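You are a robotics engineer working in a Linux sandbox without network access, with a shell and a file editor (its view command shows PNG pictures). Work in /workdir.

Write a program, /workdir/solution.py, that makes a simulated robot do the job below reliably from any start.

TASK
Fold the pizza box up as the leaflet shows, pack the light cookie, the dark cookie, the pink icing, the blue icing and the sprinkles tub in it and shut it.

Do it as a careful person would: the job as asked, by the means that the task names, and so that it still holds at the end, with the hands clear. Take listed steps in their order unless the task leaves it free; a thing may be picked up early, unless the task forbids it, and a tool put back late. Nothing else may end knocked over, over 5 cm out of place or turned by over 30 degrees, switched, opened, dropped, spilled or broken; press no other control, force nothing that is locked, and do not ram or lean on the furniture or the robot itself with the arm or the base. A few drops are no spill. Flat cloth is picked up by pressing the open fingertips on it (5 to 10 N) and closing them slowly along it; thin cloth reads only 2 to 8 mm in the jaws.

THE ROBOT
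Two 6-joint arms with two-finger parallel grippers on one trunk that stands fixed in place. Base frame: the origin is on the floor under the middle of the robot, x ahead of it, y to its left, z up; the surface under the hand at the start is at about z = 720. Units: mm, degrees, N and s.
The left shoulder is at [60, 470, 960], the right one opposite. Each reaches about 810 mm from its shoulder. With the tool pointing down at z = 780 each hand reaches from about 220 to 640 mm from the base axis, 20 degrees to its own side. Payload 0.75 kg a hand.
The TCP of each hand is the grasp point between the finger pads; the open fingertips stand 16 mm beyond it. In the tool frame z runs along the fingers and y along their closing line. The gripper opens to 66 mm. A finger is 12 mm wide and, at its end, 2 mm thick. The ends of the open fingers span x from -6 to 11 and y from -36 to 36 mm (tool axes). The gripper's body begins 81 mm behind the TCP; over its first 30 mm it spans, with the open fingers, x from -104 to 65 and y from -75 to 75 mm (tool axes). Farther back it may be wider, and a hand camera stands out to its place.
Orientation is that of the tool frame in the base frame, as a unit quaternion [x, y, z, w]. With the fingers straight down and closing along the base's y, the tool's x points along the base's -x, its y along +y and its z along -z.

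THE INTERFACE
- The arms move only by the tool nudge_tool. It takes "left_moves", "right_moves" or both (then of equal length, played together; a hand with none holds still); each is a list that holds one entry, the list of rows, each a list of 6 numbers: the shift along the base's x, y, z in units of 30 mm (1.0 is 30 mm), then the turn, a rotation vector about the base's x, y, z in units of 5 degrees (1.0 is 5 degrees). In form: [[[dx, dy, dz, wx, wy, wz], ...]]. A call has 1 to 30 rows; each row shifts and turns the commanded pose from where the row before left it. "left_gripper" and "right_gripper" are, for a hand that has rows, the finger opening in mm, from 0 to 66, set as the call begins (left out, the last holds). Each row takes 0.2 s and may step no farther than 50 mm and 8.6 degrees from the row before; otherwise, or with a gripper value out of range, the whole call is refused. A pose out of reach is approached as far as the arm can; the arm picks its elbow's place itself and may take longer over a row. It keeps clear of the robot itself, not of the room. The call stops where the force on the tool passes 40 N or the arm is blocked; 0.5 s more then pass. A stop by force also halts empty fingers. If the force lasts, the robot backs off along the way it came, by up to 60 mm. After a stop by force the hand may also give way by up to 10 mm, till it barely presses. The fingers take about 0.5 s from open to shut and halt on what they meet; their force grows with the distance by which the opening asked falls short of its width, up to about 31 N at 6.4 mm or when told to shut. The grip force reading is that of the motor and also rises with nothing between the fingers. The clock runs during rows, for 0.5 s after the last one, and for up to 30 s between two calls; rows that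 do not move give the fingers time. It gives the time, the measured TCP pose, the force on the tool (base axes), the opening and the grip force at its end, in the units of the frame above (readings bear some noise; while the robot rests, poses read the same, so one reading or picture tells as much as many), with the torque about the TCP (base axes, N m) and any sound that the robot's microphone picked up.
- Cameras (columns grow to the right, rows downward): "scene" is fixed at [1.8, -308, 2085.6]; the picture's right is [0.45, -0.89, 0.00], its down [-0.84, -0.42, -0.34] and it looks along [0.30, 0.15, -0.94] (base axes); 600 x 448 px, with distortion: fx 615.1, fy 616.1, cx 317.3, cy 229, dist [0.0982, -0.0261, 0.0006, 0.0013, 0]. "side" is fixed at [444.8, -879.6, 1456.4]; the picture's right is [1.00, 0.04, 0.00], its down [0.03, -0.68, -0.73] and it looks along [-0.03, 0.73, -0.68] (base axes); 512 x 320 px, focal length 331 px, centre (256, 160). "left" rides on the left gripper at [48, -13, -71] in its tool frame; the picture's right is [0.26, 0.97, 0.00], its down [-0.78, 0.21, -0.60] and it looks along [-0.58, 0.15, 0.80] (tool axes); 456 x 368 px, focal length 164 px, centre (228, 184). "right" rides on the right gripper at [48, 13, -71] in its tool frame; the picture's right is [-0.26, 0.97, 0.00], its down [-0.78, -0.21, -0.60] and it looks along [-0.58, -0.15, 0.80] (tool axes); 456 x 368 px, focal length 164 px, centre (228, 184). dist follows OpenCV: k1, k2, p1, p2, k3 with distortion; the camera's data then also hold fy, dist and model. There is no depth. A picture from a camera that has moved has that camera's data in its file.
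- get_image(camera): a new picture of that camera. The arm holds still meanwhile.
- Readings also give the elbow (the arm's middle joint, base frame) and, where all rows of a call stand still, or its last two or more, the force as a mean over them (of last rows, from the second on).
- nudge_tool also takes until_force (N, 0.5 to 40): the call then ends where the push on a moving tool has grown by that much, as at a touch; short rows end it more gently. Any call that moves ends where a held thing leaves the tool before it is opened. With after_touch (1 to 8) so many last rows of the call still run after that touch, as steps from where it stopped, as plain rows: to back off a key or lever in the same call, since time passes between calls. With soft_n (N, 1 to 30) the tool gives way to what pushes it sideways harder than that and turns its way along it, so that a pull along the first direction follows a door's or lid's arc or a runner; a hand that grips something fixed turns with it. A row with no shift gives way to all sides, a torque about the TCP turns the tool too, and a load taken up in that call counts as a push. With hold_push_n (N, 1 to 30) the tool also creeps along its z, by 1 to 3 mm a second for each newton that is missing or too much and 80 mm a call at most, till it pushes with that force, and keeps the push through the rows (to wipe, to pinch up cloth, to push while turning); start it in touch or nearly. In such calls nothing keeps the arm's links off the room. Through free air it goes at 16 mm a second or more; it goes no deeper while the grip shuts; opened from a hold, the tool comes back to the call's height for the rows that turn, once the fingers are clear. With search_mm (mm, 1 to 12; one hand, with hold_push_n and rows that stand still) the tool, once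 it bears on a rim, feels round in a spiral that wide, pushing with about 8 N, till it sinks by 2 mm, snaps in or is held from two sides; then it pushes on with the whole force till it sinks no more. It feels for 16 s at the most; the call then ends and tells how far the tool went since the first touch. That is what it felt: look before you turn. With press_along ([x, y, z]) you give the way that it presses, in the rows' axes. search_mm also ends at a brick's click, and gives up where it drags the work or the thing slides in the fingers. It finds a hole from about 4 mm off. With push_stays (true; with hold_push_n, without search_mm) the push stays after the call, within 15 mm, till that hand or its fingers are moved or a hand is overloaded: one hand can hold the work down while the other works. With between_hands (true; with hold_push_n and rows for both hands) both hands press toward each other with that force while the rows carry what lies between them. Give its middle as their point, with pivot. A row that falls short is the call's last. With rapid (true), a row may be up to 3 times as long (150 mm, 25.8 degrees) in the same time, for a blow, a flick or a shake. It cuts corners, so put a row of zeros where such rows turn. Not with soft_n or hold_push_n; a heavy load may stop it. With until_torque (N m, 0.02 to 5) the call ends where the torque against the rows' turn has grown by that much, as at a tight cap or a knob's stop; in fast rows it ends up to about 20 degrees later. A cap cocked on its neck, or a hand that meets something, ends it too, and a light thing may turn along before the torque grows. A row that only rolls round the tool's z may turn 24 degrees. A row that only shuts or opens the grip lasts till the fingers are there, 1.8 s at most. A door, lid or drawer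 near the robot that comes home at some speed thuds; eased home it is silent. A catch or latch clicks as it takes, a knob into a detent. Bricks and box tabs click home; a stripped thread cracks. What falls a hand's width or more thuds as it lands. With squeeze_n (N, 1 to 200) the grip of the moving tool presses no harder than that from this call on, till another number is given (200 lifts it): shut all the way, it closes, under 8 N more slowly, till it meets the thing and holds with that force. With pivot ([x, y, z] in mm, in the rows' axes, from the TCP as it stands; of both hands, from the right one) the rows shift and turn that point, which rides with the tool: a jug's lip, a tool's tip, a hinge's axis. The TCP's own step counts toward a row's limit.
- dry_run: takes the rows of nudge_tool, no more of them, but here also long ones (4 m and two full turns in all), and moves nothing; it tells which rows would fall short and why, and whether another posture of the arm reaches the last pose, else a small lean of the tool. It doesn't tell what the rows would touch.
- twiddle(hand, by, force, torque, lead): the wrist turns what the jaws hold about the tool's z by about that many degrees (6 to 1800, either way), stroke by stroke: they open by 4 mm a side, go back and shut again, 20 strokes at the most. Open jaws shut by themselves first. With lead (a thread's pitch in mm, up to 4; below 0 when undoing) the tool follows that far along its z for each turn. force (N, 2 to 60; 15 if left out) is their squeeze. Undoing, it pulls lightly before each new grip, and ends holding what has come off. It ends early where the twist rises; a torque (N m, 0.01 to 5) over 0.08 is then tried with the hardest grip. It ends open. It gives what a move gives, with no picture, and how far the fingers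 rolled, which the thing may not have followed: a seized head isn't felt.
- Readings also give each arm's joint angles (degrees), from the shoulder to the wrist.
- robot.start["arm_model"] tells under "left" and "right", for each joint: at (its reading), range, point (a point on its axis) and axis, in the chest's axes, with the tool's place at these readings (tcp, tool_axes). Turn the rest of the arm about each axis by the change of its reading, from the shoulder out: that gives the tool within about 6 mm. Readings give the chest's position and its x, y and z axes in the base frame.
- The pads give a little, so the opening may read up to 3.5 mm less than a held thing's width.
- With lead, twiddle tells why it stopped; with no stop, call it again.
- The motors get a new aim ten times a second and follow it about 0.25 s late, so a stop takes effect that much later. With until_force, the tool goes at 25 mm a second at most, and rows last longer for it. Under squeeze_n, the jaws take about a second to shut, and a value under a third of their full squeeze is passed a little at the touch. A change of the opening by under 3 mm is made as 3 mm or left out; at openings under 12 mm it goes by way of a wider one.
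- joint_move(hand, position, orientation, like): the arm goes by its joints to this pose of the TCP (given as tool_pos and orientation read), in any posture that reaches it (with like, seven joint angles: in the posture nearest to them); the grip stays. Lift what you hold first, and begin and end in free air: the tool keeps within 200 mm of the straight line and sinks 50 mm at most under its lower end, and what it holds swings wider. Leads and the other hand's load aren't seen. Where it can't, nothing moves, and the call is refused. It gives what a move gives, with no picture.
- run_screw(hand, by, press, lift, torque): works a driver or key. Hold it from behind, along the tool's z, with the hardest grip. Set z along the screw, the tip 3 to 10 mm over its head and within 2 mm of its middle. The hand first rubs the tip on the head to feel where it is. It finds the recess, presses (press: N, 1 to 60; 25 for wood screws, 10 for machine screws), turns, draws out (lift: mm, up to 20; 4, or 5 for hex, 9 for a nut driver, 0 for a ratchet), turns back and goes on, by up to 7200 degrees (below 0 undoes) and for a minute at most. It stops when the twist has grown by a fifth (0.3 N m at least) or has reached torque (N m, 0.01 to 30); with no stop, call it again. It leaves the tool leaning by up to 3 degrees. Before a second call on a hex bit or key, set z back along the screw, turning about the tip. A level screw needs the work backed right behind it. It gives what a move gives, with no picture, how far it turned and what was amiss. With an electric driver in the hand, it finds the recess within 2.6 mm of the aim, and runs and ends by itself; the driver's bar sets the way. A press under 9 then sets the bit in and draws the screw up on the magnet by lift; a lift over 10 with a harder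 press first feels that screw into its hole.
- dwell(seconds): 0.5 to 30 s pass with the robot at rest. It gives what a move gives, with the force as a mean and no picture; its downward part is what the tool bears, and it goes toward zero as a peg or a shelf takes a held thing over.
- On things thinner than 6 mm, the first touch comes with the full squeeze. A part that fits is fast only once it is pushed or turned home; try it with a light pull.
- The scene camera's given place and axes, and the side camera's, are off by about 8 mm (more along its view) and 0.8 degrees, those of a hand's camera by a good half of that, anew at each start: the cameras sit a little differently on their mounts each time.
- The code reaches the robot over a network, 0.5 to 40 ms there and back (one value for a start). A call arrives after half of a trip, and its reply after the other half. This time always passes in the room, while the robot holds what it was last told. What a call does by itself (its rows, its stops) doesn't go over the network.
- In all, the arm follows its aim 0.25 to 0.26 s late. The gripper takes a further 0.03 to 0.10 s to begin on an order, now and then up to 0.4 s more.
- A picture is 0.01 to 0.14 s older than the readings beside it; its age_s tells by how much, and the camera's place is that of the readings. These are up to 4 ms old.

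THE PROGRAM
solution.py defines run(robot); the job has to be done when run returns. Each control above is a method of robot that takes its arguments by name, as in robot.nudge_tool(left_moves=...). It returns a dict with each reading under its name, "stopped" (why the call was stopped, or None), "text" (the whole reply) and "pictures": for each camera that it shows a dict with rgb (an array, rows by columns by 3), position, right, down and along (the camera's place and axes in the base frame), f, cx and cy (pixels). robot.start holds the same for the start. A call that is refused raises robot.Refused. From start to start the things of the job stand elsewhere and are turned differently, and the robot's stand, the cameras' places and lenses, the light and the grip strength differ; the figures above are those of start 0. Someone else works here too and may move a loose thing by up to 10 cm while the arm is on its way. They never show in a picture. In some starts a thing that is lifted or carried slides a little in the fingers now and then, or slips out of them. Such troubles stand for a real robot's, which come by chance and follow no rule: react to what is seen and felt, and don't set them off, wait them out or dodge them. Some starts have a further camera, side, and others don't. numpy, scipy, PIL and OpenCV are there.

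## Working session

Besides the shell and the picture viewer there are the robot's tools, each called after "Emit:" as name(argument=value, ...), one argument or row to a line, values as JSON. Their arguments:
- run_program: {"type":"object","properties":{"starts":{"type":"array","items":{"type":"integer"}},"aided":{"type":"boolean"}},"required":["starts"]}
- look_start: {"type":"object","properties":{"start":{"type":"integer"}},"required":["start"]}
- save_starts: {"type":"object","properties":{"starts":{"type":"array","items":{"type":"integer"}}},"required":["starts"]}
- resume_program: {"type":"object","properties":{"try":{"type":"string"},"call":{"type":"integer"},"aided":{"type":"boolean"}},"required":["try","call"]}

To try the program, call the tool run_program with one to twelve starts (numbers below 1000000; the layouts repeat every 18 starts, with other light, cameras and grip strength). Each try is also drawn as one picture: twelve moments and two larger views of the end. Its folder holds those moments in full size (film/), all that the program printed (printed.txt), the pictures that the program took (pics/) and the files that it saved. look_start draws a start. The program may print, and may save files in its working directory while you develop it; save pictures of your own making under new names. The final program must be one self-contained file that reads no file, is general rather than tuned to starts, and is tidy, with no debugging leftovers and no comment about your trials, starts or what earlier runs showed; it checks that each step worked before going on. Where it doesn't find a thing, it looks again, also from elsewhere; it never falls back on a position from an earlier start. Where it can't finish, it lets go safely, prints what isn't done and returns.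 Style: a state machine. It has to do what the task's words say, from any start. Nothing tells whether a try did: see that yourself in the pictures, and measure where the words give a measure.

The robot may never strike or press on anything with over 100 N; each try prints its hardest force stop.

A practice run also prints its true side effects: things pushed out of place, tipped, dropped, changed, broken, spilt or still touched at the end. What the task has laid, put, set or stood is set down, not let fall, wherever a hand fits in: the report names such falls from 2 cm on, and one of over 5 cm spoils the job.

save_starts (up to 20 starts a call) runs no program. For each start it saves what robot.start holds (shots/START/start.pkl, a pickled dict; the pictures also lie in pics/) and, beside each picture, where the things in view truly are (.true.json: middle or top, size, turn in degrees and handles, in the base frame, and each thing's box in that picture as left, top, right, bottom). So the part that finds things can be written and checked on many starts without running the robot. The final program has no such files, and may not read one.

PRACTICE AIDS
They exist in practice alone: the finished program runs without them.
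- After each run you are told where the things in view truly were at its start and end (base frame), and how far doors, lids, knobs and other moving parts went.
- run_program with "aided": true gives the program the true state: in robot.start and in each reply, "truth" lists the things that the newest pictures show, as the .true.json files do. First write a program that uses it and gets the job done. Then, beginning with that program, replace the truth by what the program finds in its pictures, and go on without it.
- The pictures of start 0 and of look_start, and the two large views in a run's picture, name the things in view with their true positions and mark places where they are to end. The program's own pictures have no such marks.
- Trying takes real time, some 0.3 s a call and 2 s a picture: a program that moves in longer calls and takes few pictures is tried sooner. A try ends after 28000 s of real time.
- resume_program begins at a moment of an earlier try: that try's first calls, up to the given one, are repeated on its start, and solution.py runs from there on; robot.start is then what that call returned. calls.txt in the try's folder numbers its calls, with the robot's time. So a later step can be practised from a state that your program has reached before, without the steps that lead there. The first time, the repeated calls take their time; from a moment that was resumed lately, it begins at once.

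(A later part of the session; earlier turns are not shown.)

```bash
cd /workdir && cat src/e_bench.py
```

```text
# ---------------------------------------------------------------------------------------- looking and getting about

PARKED = {'left': (vec(350, 330, 985), DOWN), 'right': (vec(400, -680, 950), DOWN)}


def gazing(target, R, distance):
    """The pose from which the hand's camera sees a target, clear of the fingers, at this distance."""
    return target - R @ (vec(44, 0, -87) + distance * unit(vec(-.15, 0, 1))), R


class Bench:
    """The two arms, the cameras and what is known of the card."""

    def __init__(self, robot):
        self.robot, self.rig = robot, Rig(robot.start)
        self.left, self.right = (Arm(robot, hand, self.rig.values[Rig.FAULT[hand]]) for hand in ('left', 'right'))
        self.box = Box.flat(400, -250, 180)
        self.stale, self.unsure, self.outcomes, self.trust = False, [], [{}], 99
        self.troubles, self.tray = 0, None

    def view(self, camera):
        arm = {'left': self.left, 'right': self.right}.get(camera)
        if arm:
            arm.grip(66, rows=1)
        return View(self.rig, camera, self.robot.get_image(camera=camera)['pictures'][camera], arm and arm.joints)

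    def room(self, pose):
        """How far the hand would be from the card and from whatever is low on the table."""
        balls = hull(pose)
        to_card = np.linalg.norm(balls[:, None] - self.box.points(), axis=2).min(1)
        return (np.minimum(to_card, balls[:, 2] - TABLE - 25) - HULL[:, 3]).min()

    def body_room(self, pose):
        """How far the hand's body, without its fingers, would be from the card."""
        return (np.linalg.norm(hull(pose)[2:, None] - self.box.points(), axis=2).min(1) - HULL[2:, 3]).min()

    def travel(self, arm, pose):
        """Takes an empty hand to a pose in free air, over the top of the card."""
        here = arm.aim
        needed = min(20, self.room(here) - 3, self.room(pose) - 3)
        for rise, fall in sorted(grid(*[np.arange(0, 161, 40)] * 2), key=sum):
            start, end = shifted(here, rise * Z), shifted(pose, fall * Z)
            if min(arm.margin(start) + 99 * (rise == 0), arm.margin(end)) < -3:
                continue
            way = np.linspace(arm.joints_at(start) if rise else arm.q, arm.joints_at(end), 16)
            if min(self.room(arm.pose_at(q)) for q in way) > needed:
                break
        else:
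            raise Trouble(f'the {arm.hand} hand finds no free way')
        if rise:
            arm.line(start, step=45)
        try:
            arm.jump(end)
        except self.robot.Refused:
            for q in way[3::4]:
                arm.jump(arm.pose_at(q))
        if fall:
            arm.line(pose, step=45)

    def park(self, arm):
        self.travel(arm, PARKED[arm.hand])

    def stations(self, arm, count):
        """A short tour of widely different postures from which the hand's camera sees the flat blank."""
        poses = []
        for y, distance, heading, tilt, way in grid((-130, 60, 250), (200, 290), np.arange(0, 360, 45), (0, 25, 45),
                                                    np.arange(0, 360, 60)):
            pose = gazing(self.box.at(0, y, 0), turn(tilt * vec(*cos_sin(way), 0)) @ turn(heading * Z) @ DOWN, distance)
            if arm.margin(pose) > 10 and self.room(pose) > 40 and (hull(pose)[:, 0] + HULL[:, 3]).max() < 600:
                poses.append(pose)
        q = np.array([arm.joints_at(pose) for pose in poses]) * vec(3, 2, 2, 1, 2, .7)
        chosen = [np.linalg.norm(q - q.mean(0), axis=1).argmin()]
        while len(chosen) < count:
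            chosen.append(np.linalg.norm(q[:, None] - q[chosen], axis=2).min(1).argmax())
        tour = [chosen.pop(0)]
        while chosen:
            tour.append(chosen.pop(np.linalg.norm(q[chosen] - q[tour[-1]], axis=1).argmin()))
        return [poses[k] for k in tour]

    def feel_fingers(self):
        """Finds the right hand's true length by touching the blank."""
        arm, heights = self.right, []
        arm.grip(0)
        for y in (-40, 120):
            def plan(x, heading):
                return [(self.box.at(x, y, z), turn(heading * Z) @ DOWN) for z in (70, 12, -2)]
            _, (above, near, under) = arm.easiest(plan, grid((0, 60, -60), (0, 45, -45)))
            self.travel(arm, above)
            arm.line(near)
            arm.line(under, step=5)
            heights.append(arm.pose[0][2] - TABLE - 2 * HALF_THICKNESS)
            arm.line(above)
        arm.longer += np.mean(heights)
        self.stale = True

    def look(self):
        """Finds the card anew; where creases have been worked on, the right hand's camera looks from two ends."""
        arm, views = self.right, []
        lid_work = any(BLANK.carries[BLANK.names.index('back'), BLANK.names.index(name)] for name in self.unsure)
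        x = 50 * np.mean([name[1] for name in self.unsure if isinstance(name, tuple)] or [0])
        y = 170 if lid_work and self.box.slope < 70 else 0
        for tilt in ((30, -30), (15, -38), (38, -15))[self.troubles % 3] if self.unsure else ():
            def plan(lean, heading):
                R = turn(tilt * self.box.axes[:, 0]) @ turn((self.box.yaw + 180 + heading) * Z) @ turn(lean * Y) @ DOWN
                return [gazing(self.box.at(x, y, 25 + y / 4), R, 270)]
            self.travel(arm, arm.easiest(plan, grid((0, -15, 15), (0, 25, -25)), enough=10)[1][0])
            views.append(self.view('right'))
        self.park(arm)
        views.insert(0, self.view('scene'))
        guesses = np.unique([self.box.with_angles(angles).values for angles in [{}] + self.outcomes * bool(self.unsure)], axis=0)
        box = max((track(Box(guess), views, self.unsure, self.trust) for guess in guesses), key=lambda box: support(box, views))
        if agreement(box, views) < .5:
            self.unsure = BLANK.names[1:]
            raise Trouble('the card is not to be seen as expected')
        self.box, self.stale, self.unsure = box, False, []

    def expect(self, *outcomes):
        """Notes how an action on some creases should leave them, and how else it may turn out."""
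        self.box, self.outcomes = self.box.with_angles(outcomes[0]), list(outcomes)
        self.doubt(99)

    def doubt(self, trust=6):
        """Has the next look go into the creases that were last worked on, with this much trust in their outcome."""
        self.unsure = [name for name in BLANK.names if name in self.outcomes[0] or name in self.unsure]
        self.stale, self.trust = True, trust

    def strayed(self):
        """How far the scene shows the card from where it is taken to be, in x, y and yaw."""
        return (track(self.box, [self.view('scene')]).values - self.box.values)[:3]

    def approach(self, arm, pose, gap):
        """Goes to the pose from which an action begins, and makes sure that the card has not been moved."""
        arm.grip(gap, rows=1)
        self.travel(arm, pose)
        self.stale = True
        if np.linalg.norm(self.strayed() * (1, 1, 2)) > 5:
            raise Trouble('the card has been moved')

    def pin(self):
        """The left hand holds the box down by the ridge of its front wall."""
        def plan(pitch, roll, x, heading):
            pointing = self.box.axes @ turn(heading * Z) @ vec(0, *cos_sin(-pitch))
            on = self.box.at(x, -92, 50), tool_axes(np.cross(pointing, Z), pointing) @ turn(roll * Z)
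            return [shifted(on, 45 * Z), on]

        arm = self.left
        _, (above, on) = arm.easiest(plan, grid((52, 45), (0, 90, -90), (0, 30, 60), (10, -10, 30, -30)))
        self.approach(arm, above, 0)
        arm.line(on, step=15)
        arm.press(-10 * Z)

    def unpin(self):
        self.left.shift(45 * Z, push=0 * Z)
        self.park(self.left)
```

```bash
cd /workdir && cat src/h_states.py
```

```text
# ---------------------------------------------------------------------------------------- the state machine
# Where the right arm best reaches each piece of work: the box's x, y and yaw.

FOR_SIDES, FOR_FRONT = vec(405, -325, 162), vec(412, -385, 187)
FOR_WING, FOR_FLAP = {FAR: vec(365, -222, 167), NEAR: vec(405, -205, 190)}, vec(402, -205, 187)
FOR_PACKING, FOR_HANDOVER, FOR_LID = vec(365, -30, 183), vec(390, -260, 183), vec(370, -150, 183)
ASIDE = vec((0, 0, 0), (15, -15, 6), (-15, -15, -6), (-15, 15, 6), (15, 15, -6))


class Job(Shutter):
    """Each state looks at its part of the job. It acts on it and comes again, or hands on to the next state."""
    TRIES = {'survey': 4, 'sides': 36, 'ears': 32, 'front_wall': 24, 'back_wall': 12, 'wings': 20, 'flap': 12,
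             'packing': 50, 'lid': 20}

    def __init__(self, robot):
        super().__init__(robot)
        self.state, self.visits, self.goes, self.misses = 'survey', Counter(), Counter(), Counter()

    def run(self):
        while self.state != 'done':
            self.visits[self.state] += 1
            if self.visits[self.state] > self.TRIES[self.state]:
                self.give_up()
                return
            self.step()

    def step(self):
        try:
            if self.stale:
                self.look()
            self.state = getattr(self, self.state)() or self.state
        except (Trouble, self.robot.Refused) as trouble:
            print(f'{self.state}: {trouble}')
            self.visits[self.state] += 2
            self.troubles += 1
            if self.state != 'survey':
                self.doubt()
            self.let_go()

    def let_go(self):
        """Frees both hands after trouble."""
        for arm in (self.right, self.left):
            for move in (lambda: self.put_back(arm), lambda: arm.grip(min(arm.gap + 22 * (arm.gap > .8), 66), rows=3),
                         lambda: arm.line(drawn_back(arm.aim, 50), push=0 * Z), lambda: self.park(arm)):
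                try:
                    if np.linalg.norm(arm.aim[0] - PARKED[arm.hand][0]) > 40:
                        move()
                except (Trouble, self.robot.Refused):
                    arm.resume()

    def give_up(self):
        self.let_go()
        states = list(self.TRIES)
        print('Not done:', ', '.join(states[states.index(self.state):]))

    def clear_of_tray(self, place):
        return place - Y * max(0, self.box.placed(*place).points()[:, 1].max() + 10 - self.tray[:, 1].min())

    def work(self, place, action, *args):
        """Does an action if the card is in reach and about at this place; else slides it there, or a little aside."""
        task, off = (action, *args), self.clear_of_tray(place) - self.box.values[:3]
        if np.hypot(*off[:2]) < 40 and abs(off[2]) < 12:
            try:
                action(*args)
                self.goes[task] += 1
                return
            except Unreachable:
                place = place + ASIDE[self.misses[task] % len(ASIDE)]
                self.misses[task] += 1
        self.move_card(self.clear_of_tray(place))

    def survey(self):
        """Finds the blank and calibrates both arms and the cameras on it."""
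        self.rig.values[:] = 0
        for arm in (self.left, self.right):
            arm.jump(PARKED[arm.hand])
        views = [self.view('scene')]
        self.box = find_blank(views[0])
        for arm, count in ((self.right, 13), (self.left, 9)):
            for pose in self.stations(arm, count):
                self.travel(arm, pose)
                views.append(self.view(arm.hand))
            self.park(arm)
        if abs(find_blank(self.view('scene')).values - self.box.values).max() > 2:
            raise Trouble('the blank has been moved')
        self.box, good = calibrate(self.box, views)
        if len(good) < .75 * len(views):
            raise Trouble('the views of the blank disagree')
        self.tray = find_tray(views[0])
        self.feel_fingers()
        return 'sides'

    def tries(self, *task):
        return self.goes[task] + self.misses[task] // 2

    def sides(self):
        for side in (NEAR, FAR):
            angle = self.box['side', side]
            if angle < HALF_UP:
                return self.work(FOR_SIDES, self.lift_side, side)
            if side not in self.firm or angle < (85, 84, 83, 81, 78)[min(self.tries(self.stand_side, side), 4)]:
                return self.work(FOR_SIDES, self.stand_side, side)
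        return 'ears'

    def ears(self):
        for ear in EARS:
            if self.box[ear] < (83 if self.tries(self.fold_ear, *ear[1:]) < 3 else 70):
                return self.work(FOR_FRONT, self.fold_ear, *ear[1:])
        return 'front_wall'

    def front_wall(self):
        front, fold = self.box['front'], self.box['ridge'] + self.box['inner']
        if self.tabs > 1 or (front > 80 and fold > 150):
            if self.tabs < 2 and self.tries(self.seat_tabs) < 3:
                self.work(FOR_FRONT, self.seat_tabs)
            elif not self.level:
                self.work(FOR_FRONT, self.level_ridge)
            else:
                return 'back_wall'
        elif fold > 45:
            self.tabs = 0
            self.work(FOR_FRONT, self.lock_front)
        elif front > 40:
            self.work(FOR_FRONT, self.roll_front)
        elif front > 15:
            self.work(FOR_FRONT, self.raise_front)
        else:
            self.work(FOR_FRONT, self.tip_over, FRONT)

    def back_wall(self):
        if self.box.slope > 12:
            return 'wings'
        self.work(FOR_FRONT, self.tip_over, BACK)

    def wings(self):
        low = [side for side in (FAR, NEAR) if self.box['wing', side] < 76]
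        if not low:
            return 'flap'
        self.work(FOR_WING[low[0]], self.fold_wing, low[0])

    def flap(self):
        if self.box['flap'] > 50:
            return 'packing'
        self.work(FOR_FLAP, self.fold_flap)

    def packing(self):
        self.find_things()
        loose = [thing for thing in THINGS if not self.packed(thing)]
        if not loose and not self.fallen:
            return 'lid'
        thing = self.lifted if self.fallen or self.lifted in loose else loose[0]
        self.work(FOR_PACKING if self.tray[:, 1].min() > 32 else FOR_HANDOVER, self.pack, thing)

    def lid(self):
        if self.box['back'] + self.box['lid'] < 165:
            if self.box['flap'] < 56 and self.tries(self.fold_flap) < self.tries(self.shut_lid) + 2:
                self.work(FOR_FLAP, self.fold_flap)
            else:
                self.work(FOR_LID, self.shut_lid)
        elif self.things_show():
            self.expect(AJAR)
        elif not self.pressed:
            self.press_lid()
        else:
            return 'done'


def run(robot):
    Job(robot).run()
```

View /workdir/tmp/ends.png

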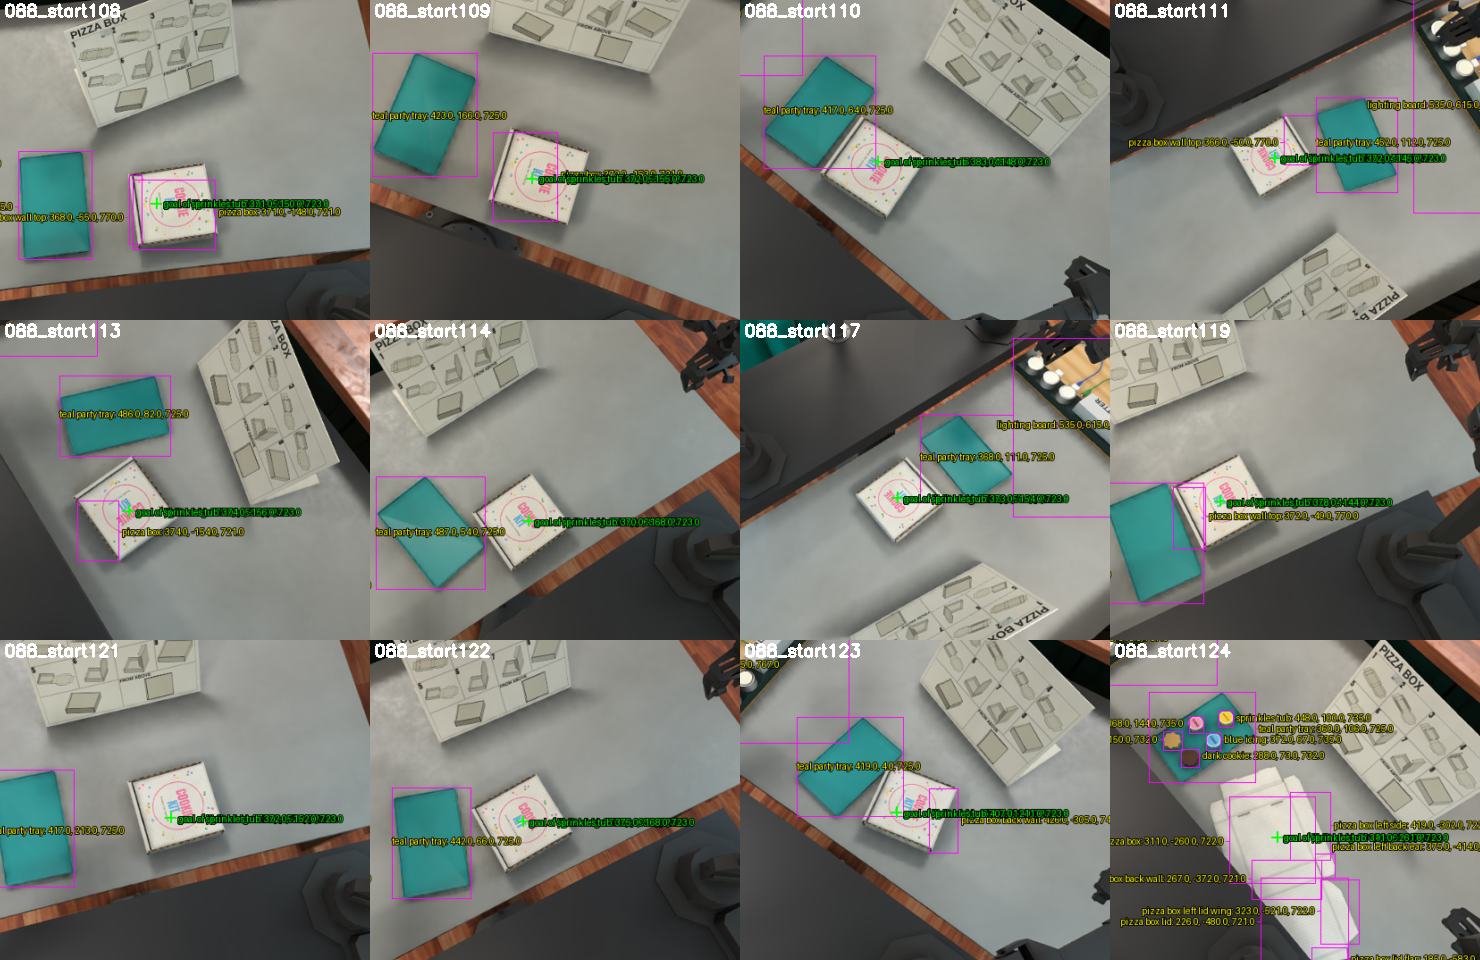

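View /workdir/runs/088_start124/film.png

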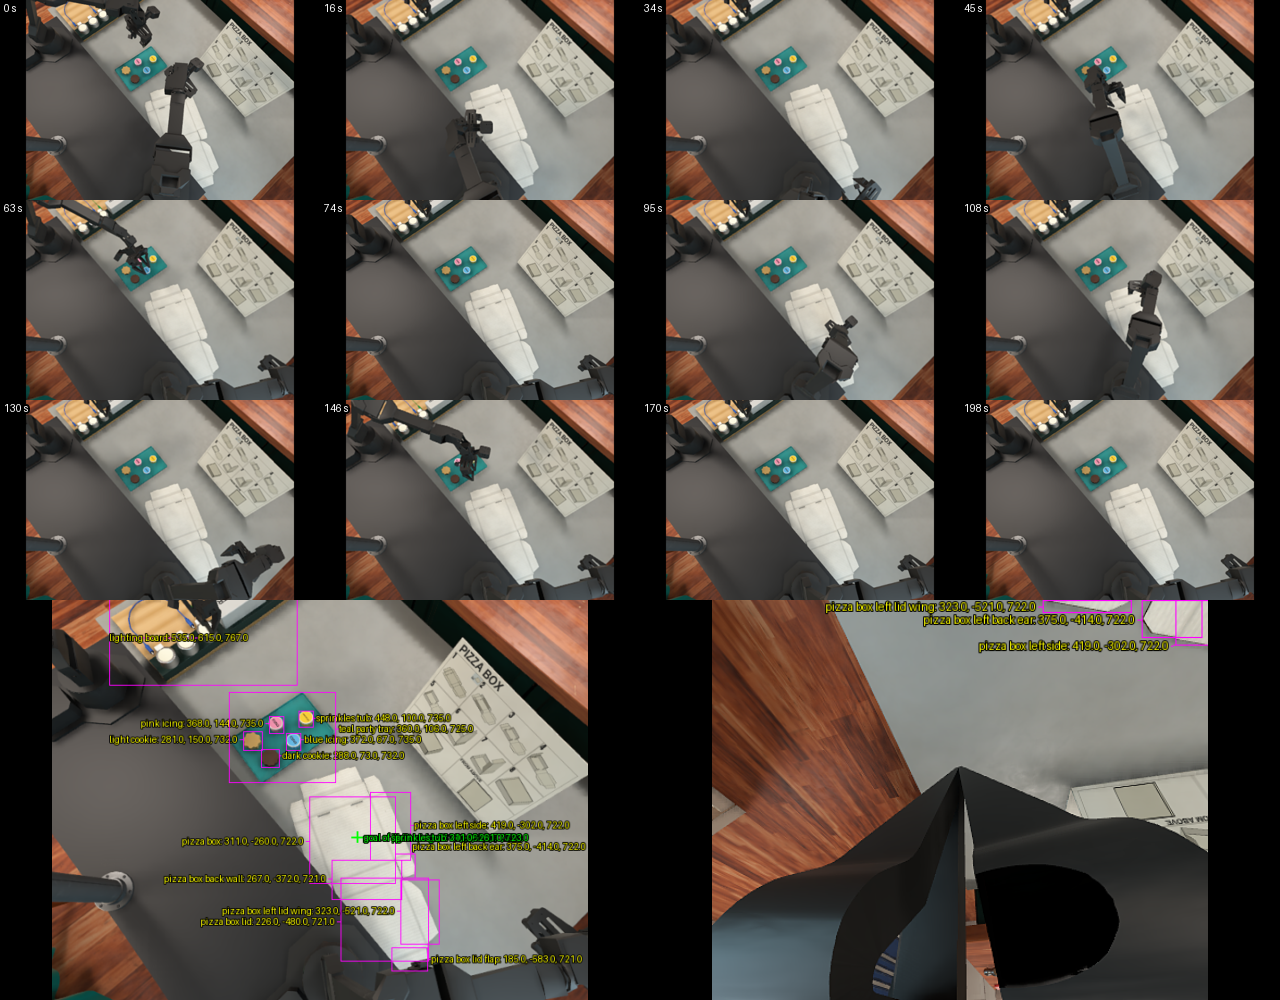

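```bash
cd /workdir && sed -n 80,200p runs/088_start124/calls.txt | grep -v get_image | tail -75 | paste - - - ; ls runs/088_start124; cat src/b_arm.py
```

```text
80 94.6 s nudge_tool	81 95.8 s nudge_tool	82 97.1 s nudge_tool
83 98.7 s joint_move	84 99.4 s joint_move	85 100.2 s joint_move
87 103.5 s joint_move	88 104.7 s nudge_tool	90 107.5 s joint_move
91 108.3 s nudge_tool	93 109.8 s joint_move	94 110.6 s nudge_tool
96 112.4 s joint_move	97 113.2 s nudge_tool	99 115.1 s joint_move
100 115.8 s nudge_tool	102 118.9 s joint_move	103 119.6 s nudge_tool
105 121.6 s joint_move	106 122.4 s nudge_tool	108 124.9 s joint_move
109 125.6 s nudge_tool	111 127.1 s joint_move	112 127.8 s nudge_tool
114 130.1 s joint_move	115 130.8 s nudge_tool	117 132.7 s joint_move
118 133.5 s nudge_tool	120 138.0 s joint_move	121 138.7 s nudge_tool
123 141.2 s joint_move	124 141.9 s nudge_tool	126 144.5 s joint_move
127 146.2 s joint_move	128 146.9 s nudge_tool	130 148.3 s joint_move
131 149.0 s nudge_tool	133 150.8 s joint_move	134 151.5 s nudge_tool
136 153.2 s joint_move	137 153.9 s nudge_tool	139 156.4 s joint_move
140 157.1 s nudge_tool	142 159.6 s joint_move	143 160.3 s nudge_tool
145 161.8 s joint_move	146 162.5 s nudge_tool	148 164.3 s joint_move
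149 165.0 s nudge_tool	151 167.5 s joint_move	152 168.2 s nudge_tool
154 170.2 s joint_move	156 182.6 s nudge_tool	157 184.6 s joint_move
158 186.1 s nudge_tool	159 187.7 s nudge_tool	160 189.2 s nudge_tool
161 190.5 s joint_move	162 192.0 s nudge_tool	163 193.8 s nudge_tool
164 194.9 s nudge_tool	165 196.2 s nudge_tool	166 197.8 s joint_move
calls.txt
film
film.png
pics
printed.txt
solution.py
# ---------------------------------------------------------------------------------------- the arms
# A pose is (the point between the fingertips, the tool's axes). An arm's fault is the errors of its
# six joints' zeros, then the shift and the turn of its foot.

SHOULDER = {'left': vec(60, 470, 960), 'right': vec(60, -470, 960)}
JOINT_SIGN = {'left': vec(-1, 1, 1, -1, 1, -1), 'right': np.ones(6)}
UPPER_ARM, FOREARM, HAND = vec(59.62, 0, 299.98), 300., 199.8
TIP = vec(4, 0, 16)
FAULTLESS = np.zeros(12)
FLANGE = np.array([[0, 0, 1], [0, 1, 0], [-1, 0, 0.]])
LOWEST, HIGHEST = vec(-170, -100, 5, -170, 12, -172), vec(170, 67, 170, 170, 123, 172)
HULL = vec((0, 33, 0, 20), (0, -33, 0, 20), (-4, 70, -106, 22), (-4, -70, -106, 22), (-94, 0, -111, 35),
           (51, 0, -101, 32), (-4, 0, -146, 45), (-4, 0, -216, 40))     # balls round the hand: x, y, z, radius
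HEADROOM = {'left': 20, 'right': -14}               # of the hand's body over the table; the left works over the tray
SAG = vec(0, .15, .13, .45, .45, 0)                 # degrees per N m of gravity
GIVE = vec(.35, .1, .11, .35, .5, 2.)               # degrees per N m of push
FRICTION = vec(.18, .45, .55, .22, .3, .25)         # degrees by which a moving joint trails


def links(hand, q, fault=FAULTLESS):
    """The pose at these joint readings, a point on each joint's axis, and the axes."""
    q, shoulder = q + fault[:6], SHOULDER[hand] + fault[6:9]
    waist = turn(fault[9:]) @ turn(q[0] * Z)
    upper = waist @ turn(q[1] * Y)
    fore = upper @ turn((q[2] - 90) * Y)
    rolled = fore @ turn(q[3] * X)
    flange = rolled @ turn(q[4] * Y) @ turn(q[5] * X)
    elbow = shoulder + upper @ UPPER_ARM
    wrist = elbow + FOREARM * fore[:, 0]
    R = flange @ FLANGE
    return ((wrist + R @ (TIP + HAND * Z), R), np.array([shoulder] * 2 + [elbow] + [wrist] * 3),
            np.array([waist[:, 2], upper[:, 1], fore[:, 1], fore[:, 0], rolled[:, 1], flange[:, 0]]))


def joints_for(hand, pose, fault):
    """The joint readings that give a pose, or None where it is out of reach."""
    foot = turn(fault[9:]).T
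    R = foot @ pose[1]
    wrist = foot @ (pose[0] - SHOULDER[hand] - fault[6:9]) - R @ (TIP + HAND * Z)
    out, span, upper = np.hypot(*wrist[:2]), np.linalg.norm(wrist), np.linalg.norm(UPPER_ARM)
    if not 100 < span < upper + FOREARM:
        return None
    rise = np.arctan2(wrist[2], out) + np.arccos((upper ** 2 + span ** 2 - FOREARM ** 2) / (2 * upper * span))
    waist, shoulder, pitch = np.degrees([np.arctan2(wrist[1], wrist[0]), np.arctan2(UPPER_ARM[2], UPPER_ARM[0]) - rise,
                                         np.arctan2(upper * np.sin(rise) - wrist[2], out - upper * np.cos(rise))])
    M = (turn(waist * Z) @ turn(pitch * Y)).T @ R @ FLANGE.T
    bends = np.arctan2(M[1, 0], -M[2, 0]), np.arccos(np.clip(M[0, 0], -1, 1)), np.arctan2(M[0, 1], M[0, 2])
    return vec(waist, shoulder, pitch + 90 - shoulder, *np.degrees(bends)) - fault[:6]


def weight_torques(hand, q):
    """What the arm's own weight puts on each joint, in N m."""
    (_, R), points, axes = links(hand, q)
    shoulder, elbow, wrist = points[1:4]
    masses = ((.8, .3 * shoulder + .7 * elbow), (.8, .65 * elbow + .35 * wrist), (.32, .15 * elbow + .85 * wrist),
              (.41, wrist + 50 * R[:, 2]), (.45, wrist + 110 * R[:, 2] - 12 * R[:, 0]))
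    torques = np.zeros(6)
    for last, (mass, centre) in enumerate(masses, 2):
        torques[:last] += (np.cross(centre - points[:last], -9.81e-3 * mass * Z) * axes[:last]).sum(1)
    return torques


def hull(pose):
    """The middles of the balls that enclose the hand."""
    return pose[0] + HULL[:, :3] @ pose[1].T


def shifted(pose, shift):
    return pose[0] + shift, pose[1]


def drawn_back(pose, distance):
    """The pose moved back along the fingers."""
    return shifted(pose, -distance * pose[1][:, 2])


def blend(first, last, share):
    """The pose that lies this share of the way between two."""
    return first[0] + share * (last[0] - first[0]), turn(share * turn_of(last[1] @ first[1].T)) @ first[1]


def between(first, last, count):
    return [blend(first, last, share) for share in np.linspace(0, 1, count)]


class Arm:
    """Moves one hand, making up for its joints' zero errors, their sag and their friction."""

    def __init__(self, robot, hand, fault):
        self.robot, self.hand, self.fault, self.reading = robot, hand, fault, robot.start
        self.longer, self.clicks = 0., 0
        self.resume()

    def resume(self):
        """Takes the arm's measured posture as its aim."""
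        self.q, self.way, self.trim, self.push = self.joints, np.zeros(6), np.zeros(6), np.zeros(3)
        self.command = links(self.hand, self.feed())[0]

    @property
    def joints(self):
        return np.delete(self.reading[self.hand + '_joint angles'], 2) * JOINT_SIGN[self.hand]

    @property
    def gap(self):
        return self.reading[self.hand + '_finger_gap']

    @property
    def pose(self):
        return self.pose_at(self.joints)

    @property
    def aim(self):
        return self.pose_at(self.q)

    def pose_at(self, q):
        return drawn_back(links(self.hand, q, self.fault)[0], -self.longer)

    def joints_at(self, pose):
        return joints_for(self.hand, drawn_back(pose, self.longer), self.fault)

    def margin(self, pose):
        """How far a pose is from the joints' limits and from the robot's frame; below 0 it can't be had."""
        q = self.joints_at(pose)
        if q is None:
            return -99.
        x, y, z = hull(pose).T
        too_low = TABLE + HEADROOM[self.hand] - (z - HULL[:, 3])[2:].min()
        if too_low > 0:
            return -too_low / 2
        beam = np.hypot(np.maximum(x - 150, 0), np.maximum(z - 833, 0)) - 30
        pedestal = np.hypot(x - 60, y - SHOULDER[self.hand][1]) - 110
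        trunk = np.hypot(np.maximum(x - 120, 0), np.maximum(abs(y) - 80, 0)) - 30
        return min((q - LOWEST).min(), (HIGHEST - q).min(), (np.array([beam, pedestal, trunk]) - HULL[:, 3]).min() / 2)

    def easiest(self, plan, styles, allowed=lambda poses: True, least=1, enough=22):
        """The style for which the arm best reaches all the poses of plan(*style), and those poses."""
        best = None
        for style in styles:
            poses = plan(*style)
            if all(self.margin(pose) > least for pose in poses) and allowed(poses):
                best, least = (style, poses), min(map(self.margin, poses))
                if least > enough:
                    break
        if best is None:
            raise Unreachable(f'the {self.hand} hand finds no way to reach the work')
        return best

    def solve(self, pose):
        if self.margin(pose) < -3:
            raise Trouble(f'the {self.hand} hand cannot reach {pose[0].round()}')
        return self.joints_at(pose)

    def feed(self):
        """The joint angles to ask for so that the arm comes to rest at its aim, with its push."""
        (tip, _), points, axes = links(self.hand, self.q)
        weight = weight_torques(self.hand, self.q)
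        friction = FRICTION + vec(0, .085 * abs(weight[1]), 0, 0, 0, 0)
        push = np.cross(axes, tip - points) @ self.push / 1000
        return self.q - SAG * weight + friction * self.way + GIVE * push + self.trim

    def note(self, reading):
        self.reading = reading
        self.clicks += sum(line.count('click') for line in reading['text'].splitlines() if line.startswith('heard'))
        if reading['stopped']:
            self.resume()
            if 'left the tool' in reading['stopped']:
                raise Slipped(f'the {self.hand} hand has lost its hold')
            raise Trouble(f'the {self.hand} hand was stopped')

    def jump(self, pose):
        """Goes through free air by the joints."""
        q = self.solve(pose)
        self.q, self.way, self.trim, self.push = q, np.sign(q - self.joints), np.zeros(6), np.zeros(3)
        asked = self.feed()
        tip, R = self.command = links(self.hand, asked)[0]
        self.note(self.robot.joint_move(
            hand=self.hand, position=(tip - R @ TIP).tolist(), orientation=Rotation.from_matrix(R).as_quat().tolist(),
            like=np.insert(asked * JOINT_SIGN[self.hand], 2, 0).tolist()))

    def rows(self):
        """The rows that lead from the last command to the present aim."""
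        (tip, R), (last_tip, last_R) = links(self.hand, self.feed())[0], self.command
        shift, swing = tip - last_tip - (R - last_R) @ TIP, turn_of(R @ last_R.T)
        count = int(max(np.linalg.norm(shift) / 49, np.linalg.norm(swing) / 8.5)) + 1
        self.command = tip, R
        return [(np.r_[shift / 30, swing / 5] / count).tolist()] * count

    def send(self, rows, gap=None, squeeze=200):
        grip = {} if gap is None else {self.hand + '_gripper': float(gap), 'squeeze_n': squeeze}
        for k in range(0, len(rows), 30):
            self.note(self.robot.nudge_tool(**{self.hand + '_moves': [rows[k:k + 30]]}, **grip))

    def follow(self, poses, push=None, gap=None):
        """Goes through the poses, while its push (N, a vector) changes evenly to the one given."""
        postures = [self.solve(pose) for pose in poses]
        pushes = np.linspace(self.push, self.push if push is None else push, len(poses) + 1)[1:]
        rows = []
        for q, self.push in zip(postures, pushes):
            self.q, self.way = q, np.clip(self.way + (q - self.q) / .05, -1, 1)
            rows += self.rows()
        self.send(rows, gap)

    def line(self, pose, step=25, swing=6, **more):
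        """Goes straight to a pose and slows down at the end."""
        here = self.aim
        count = int(max(np.linalg.norm(pose[0] - here[0]) / step, np.linalg.norm(turn_of(pose[1] @ here[1].T)) / swing)) + 1
        shares = np.r_[1:count, count - .35, count - .08, count] / count if count > 1 else [1]
        self.follow([blend(here, pose, share) for share in shares], **more)

    def shift(self, shift, **more):
        self.line(shifted(self.aim, shift), **more)

    def press(self, push):
        self.follow([self.aim], push)

    def bear(self, push):
        """Keeps up a push by following the work as it yields."""
        way, pose, sunk = unit(push), self.aim, 0.
        for _ in range(2):
            self.follow([shifted(pose, sunk * way)], push)
            sunk = np.clip(sunk + (self.pose[0] - self.aim[0]) @ way, 0, 9)

    def grip(self, gap, rows=2, squeeze=200):
        self.send([[0.] * 6] * rows, gap, squeeze)

    def hold(self, seconds):
        self.note(self.robot.dwell(seconds=seconds))

    def settle(self):
        """Works off what the joints still lack of their aim."""
        for _ in range(3):
            miss = self.q - self.joints
            off = abs(miss) > .12 * vec(1, 1, 1, 2, 2, 4)
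            if not off.any():
                return
            self.trim += np.where(off & (np.sign(miss) == np.sign(self.way)), .8 * miss, 0)
            self.way = np.where(off, np.sign(miss), self.way)
            self.send(self.rows())
```

```bash
cd /workdir && cat dev/mk.sh; cat dev/opts.py; cat dev/harness.py; cat dev/l.sh
```

```text
#!/bin/bash
cd /workdir; cat src/*.py dev/${1:-opts}.py dev/harness.py > solution.py; python3 -c "import ast;ast.parse(open('solution.py').read())"


USE_TRUTH, EXTRA, STOP_AT = False, False, None
LOUD = 'move_blank move_box lift_side stand_side fold_ear tip_over raise_front roll_front lock_front seat_tabs level_ridge fold_wing fold_flap transfer shut_lid press_lid'.split()
VERBOSE = {'shut_lid': True, 'transfer': True, 'lift_side': True, 'stand_side': True, 'lock_front': True, 'fold_wing': True, 'fold_ear': True}
def MAIN(job):
    job.run()


# ======================================================================== DEV HARNESS
import pickle, glob, time, os, sys
np.set_printoptions(suppress=True, precision=1, linewidth=220)
TNAME = {'front': 'front wall', 'ridge': 'wall top', 'inner': 'inner wall', 'back': 'back wall', 'lid': 'lid', 'flap': 'lid flap'}
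for _s, _w in ((NEAR, 'right'), (FAR, 'left')):
    TNAME['side', _s] = _w + ' side'; TNAME['wing', _s] = _w + ' lid wing'
    TNAME['ear', _s, FRONT] = _w + ' front ear'; TNAME['ear', _s, BACK] = _w + ' back ear'
def short(n): return n[:2] if isinstance(n, str) else n[0][0] + 'NF'[n[1] < 0] + ('' if len(n) < 3 else 'bf'[n[2] < 0])
import builtins
def print(*a, file=None, **k):
    if file is not None: return builtins.print(*a, file=file, **k)
    with open('log.txt', 'a') as fh: builtins.print(*a, file=fh, **k)
class Dev:
    truth, fresh, views, gauge, clock, calls, items = {}, {}, [], None, 0., 0, {}
def true_values():
    T = Dev.fresh
    if 'pizza box' not in T: return None
    m = {'right side': (91.5, 0), 'left side': (-91.5, 0), 'front wall': (0, -96.5), 'back wall': (0, 96.5)}
    pa = [(0, 0)] + [v for k, v in m.items() if 'pizza box ' + k in T]
    pb = [T['pizza box']['centre'][:2]] + [T['pizza box ' + k]['pivot'][:2] for k in m if 'pizza box ' + k in T]
    pa, pb = np.array(pa, float), np.array(pb); H = (pa - pa.mean(0)).T @ (pb - pb.mean(0))
    yaw = np.degrees(np.arctan2(H[0, 1] - H[1, 0], H[0, 0] + H[1, 1])) % 360 if len(pa) > 2 else T['pizza box']['yaw'] % 360
    c = pb.mean(0) - turn(yaw * Z)[:2, :2] @ pa.mean(0)
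    return np.r_[c, yaw, [Dev.truth.get('pizza box ' + TNAME[n], {}).get('now', 0.) for n in BLANK.names[1:]]]
def gauged(v):
    if Dev.gauge is None or v is None: return v
    mine, true = Dev.gauge; v = v.copy(); d = mine[2] - true[2]
    v[:2] = mine[:2] + turn(d * Z)[:2, :2] @ (v[:2] - true[:2]); v[2] += d
    return v
def pack_pic(p): return {**p, 'rgb': cv2.imencode('.png', np.ascontiguousarray(p['rgb']))[1]}
def record(job, kind, expected, names, views):
    t = gauged(true_values())
    with open('looks.pkl', 'ab') as f:
        pickle.dump(dict(kind=kind, state=job.state, clock=Dev.clock, calls=Dev.calls, expected=expected, names=names, truth=t, raw=true_values(),
                         seen=list(Dev.fresh), things=dict(Dev.fresh), got=job.box.values.copy(), rig=job.rig.values.copy(), nominal=job.rig.nominal, views=views), f)
    return t
Dev.verbose = None
def peek(what, hand):
    if what is True: return ''
    cam, *names = what; Dev.fresh = {}; Dev.job.robot.get_image(camera=cam or hand); t = gauged(true_values())
    return ' '.join(f'{short(n)}={Dev.truth["pizza box " + TNAME[n]]["now"]:.0f}' + '?' * ('pizza box ' + TNAME[n] not in Dev.fresh) for n in names) + ('' if t is None else f' d{(t[:3] - Dev.job.box.values[:3]).round().astype(int)} t{Dev.fresh["pizza box"].get("tilt")}')
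def say(*a): print(f'{Dev.clock:.0f}s#{Dev.calls}', *a)
def patch(cls, name):
    def deco(g):
        f = getattr(cls, name); setattr(cls, name, lambda s, *a, **k: g(f, s, *a, **k))
    return deco
@patch(Bench, 'view')
def _(f, s, camera):
    v = f(s, camera); Dev.views.append((camera, pack_pic(Dev.picture), v.joints)); return v
@patch(Bench, 'look')
def _(f, s, *a, **k):
    expected, names, Dev.views, Dev.fresh = s.box.values.copy(), list(s.unsure), [], {}
    out = f(s, *a, **k); t = record(s, 'look', expected, names, Dev.views)
    if t is None:
        print('   saw', (s.box.values[:3] - expected[:3]), *[f'{short(n)}={s.box[n]:.0f}' for n in names]); return out
    e = s.box.values - t
    bad = [n for n in BLANK.names[1:] if n in names or abs(e[Box.index(n)]) > 4]
    print('   moved', (t[:3] - expected[:3]).round().astype(int), 'err', e[:3], *[f'{short(n)}={t[Box.index(n)]:.0f}({e[Box.index(n)]:+.0f})' for n in bad])
    if USE_TRUTH:
        v = s.box.values.copy(); v[3:] = t[3:]
        if abs(e[:2]).max() > 6 or abs(e[2]) > 2: v[:3] = t[:3]
        s.box = Box(v)
    return out
@patch(Bench, 'approach')
def _(f, s, arm, pose, gap):
    expected, Dev.views, Dev.fresh = s.box.values.copy(), [], {}
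    try: return f(s, arm, pose, gap)
    finally:
        if EXTRA and not Dev.views: s.view(arm.hand); s.view('scene')
        if Dev.views: record(s, 'approach', expected, [], Dev.views)
@patch(Job, 'survey')
def _(f, s):
    Dev.views, Dev.fresh = [], {}; out = f(s); t = true_values()
    record(s, 'survey', s.box.values.copy(), [], Dev.views)
    if t is not None: Dev.gauge = s.box.values[:3].copy(), t[:3]
    say('survey', s.box.values[:3], None if t is None else s.box.values[:3] - t[:3], 'longer', round(s.right.longer, 1)); return out
for _n in LOUD:
    @patch(Job, _n)
    def _(f, s, *a, _n=_n, **k):
        say(_n, *[x.name if isinstance(x, Thing) else x.hand if isinstance(x, Arm) else x for x in a if isinstance(x, (Thing, Arm)) or np.size(x) < 4]); old = Dev.verbose; Dev.verbose = VERBOSE.get(_n, old)
        try: return f(s, *a, **k)
        finally: Dev.verbose = old
def true_place(thing):
    t = Dev.truth.get(thing.name)
    if t is None or Dev.gauge is None: return None
    return np.r_[gauged(np.r_[t['centre'][:2], 0.])[:2], t['centre'][2]]
@patch(Job, 'find_things')
def _(f, s):
    Dev.views, Dev.fresh = [], {}
    try: f(s)
    finally: record(s, 'things', s.box.values.copy(), [], Dev.views)
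    out = []
    for th in THINGS:
        p = true_place(th); q = s.places[th]
        out.append(th.name[:2] + ('' if not s.packed(th) else str(((q - s.box.middle) @ s.box.axes)[:2].round().astype(int)))
                   + ('' if p is None else f'e{(q - p + th.height / 2 * Z).round().astype(int)}' + (f"T{Dev.truth[th.name].get('tilt')}" if Dev.truth[th.name].get('tilt') else '')))
    print('   things', *out)
@patch(Job, 'take_thing')
def _(f, s, arm, thing, R):
    try: floor = f(s, arm, thing, R)
    finally:
        p = true_place(thing)
        print('   took tilt', round(np.degrees(np.arccos(-R[2, 2]))), 'gap', arm.gap, 'off', None if p is None else ((arm.pose[0] - p) @ R)[:2].round(1), 'z', round(arm.pose[0][2] - TABLE, 1))
    return floor
def snapshot(job):
    d = {k: v for k, v in job.__dict__.items() if k not in ('robot', 'left', 'right', 'rig', 'box', 'places', 'taken_at', 'goes', 'misses', 'lifted')}
    d['named'] = {t.name: p for t, p in job.places.items()}, job.lifted and job.lifted.name
    arms = {a.hand: {k: v for k, v in a.__dict__.items() if k not in ('robot', 'fault', 'reading')} for a in (job.left, job.right)}
    return dict(job=d, arms=arms, rig=(job.rig.values, job.rig.nominal), box=job.box.values, dev=(Dev.truth, Dev.gauge, Dev.calls),
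                key=(Dev.clock, Dev.last['left_tool_pos'], Dev.last['right_tool_pos']))
def restore(job, r):
    for fn in sorted(glob.glob('/workdir/runs/*/state.pkl'))[::-1]:
        with open(fn, 'rb') as f:
            while True:
                try: S = pickle.load(f)
                except Exception: break
                if not isinstance(S, dict) or 'key' not in S: break
                c, l, rr = S['key']
                if abs(c - r['clock']) < .25 and np.allclose(l, r['left_tool_pos'], atol=1) and np.allclose(rr, r['right_tool_pos'], atol=1):
                    job.__dict__.update(S['job']); job.rig.values[:], job.rig.nominal = S['rig']; job.box = Box(S['box'])
                    job.visits = Counter(); N = {t.name: t for t in THINGS}; pl, li = S['job'].get('named', ({}, None))
                    job.places, job.lifted = {N[n]: p for n, p in pl.items()}, N.get(li); job.fallen = bool(job.fallen)
                    for a in (job.left, job.right): a.__dict__.update(S['arms'][a.hand])
                    Dev.truth, Dev.gauge, Dev.calls = S['dev']; print('restored', fn.split('/')[-2], c, job.state); return
    print('NOT restored'); raise SystemExit
@patch(Job, 'step')
def _(f, s):
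    with open('state.pkl', 'ab') as fh: pickle.dump(snapshot(s), fh)
    with open('steps.txt', 'a') as fh: print(Dev.calls, Dev.clock, s.state, file=fh)
    if s.state == STOP_AT:
        if s.stale: s.look()
        s.state = 'done'; return
    f(s)
def run(robot):
    Dev.last, Dev.clock = robot.start, robot.start['clock']
    for n in ('nudge_tool', 'joint_move', 'dwell', 'get_image'):
        def g(_f=getattr(robot, n), _n=n, **k):
            r = _f(**k); Dev.calls += 1; Dev.clock = r.get('clock', Dev.clock)
            if 'left_tool_pos' in r: Dev.last = r
            if _n == 'get_image':
                Dev.picture = r['pictures'][k['camera']]; T = {t['name']: t for t in r.get('truth') or []}; Dev.fresh.update(T); Dev.truth.update(T)
            if Dev.verbose and _n == 'nudge_tool':
                for a in (Dev.job.left, Dev.job.right):
                    if a.hand + '_moves' in k:
                        p = a.pose_at(np.delete(r[a.hand + '_joint angles'], 2) * JOINT_SIGN[a.hand])[0]; B = Dev.job.box
                        say(a.hand[0], ((p - B.middle) @ B.axes).round().astype(int), 'e', ((p - a.aim[0]) @ B.axes).round().astype(int), 'F', (r[a.hand + '_ft_force'] @ B.axes).round().astype(int),
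                            'g', k.get(a.hand + '_gripper', ''), r[a.hand + '_finger_gap'], r[a.hand + '_finger_force'], peek(Dev.verbose, a.hand))
            if r.get('stopped'): say('STOP', str(r['stopped'])[15:90]); print(Dev.calls, r['text'], file=open('stops.txt', 'a'))
            for l in r['text'].split('\n'):
                if l.startswith('heard'): say(l[:70])
            return r
        setattr(robot, n, g)
    job = Dev.job = Job(robot)
    if robot.start['clock'] > .5: restore(job, robot.start)
    t0 = time.process_time()
    try: MAIN(job)
    finally: say('end', job.state, 'cpu', round(time.process_time() - t0))
#!/bin/bash
# usage: l.sh run [tail]; V=1 keeps the per-call lines
cd /workdir; for D in runs/$1*; do echo "== $D"; ( [ -n "$V" ] && cat $D/log.txt || grep -vE '^[0-9]+s#[0-9]+ [lr] \[' $D/log.txt ) | awk '{ if ($0 ~ /^   /) printf "%s", substr($0,3); else printf "\n%s", $0 } END {print ""}' | sed -E 's/ +/ /g; s/\[ /[/g; s/ \]/]/g; s/moved /m/g; s/ err \[[^]]*\]//g; s/^[0-9]+s//; s/\.[0-9]{5,}//; s/\. / /g; s/\.\]/]/g; s/ \(right hand\): the held thing left.*is now the/ slip/' | cut -c1-190 | uniq | tail -n ${2:-100}; done
```

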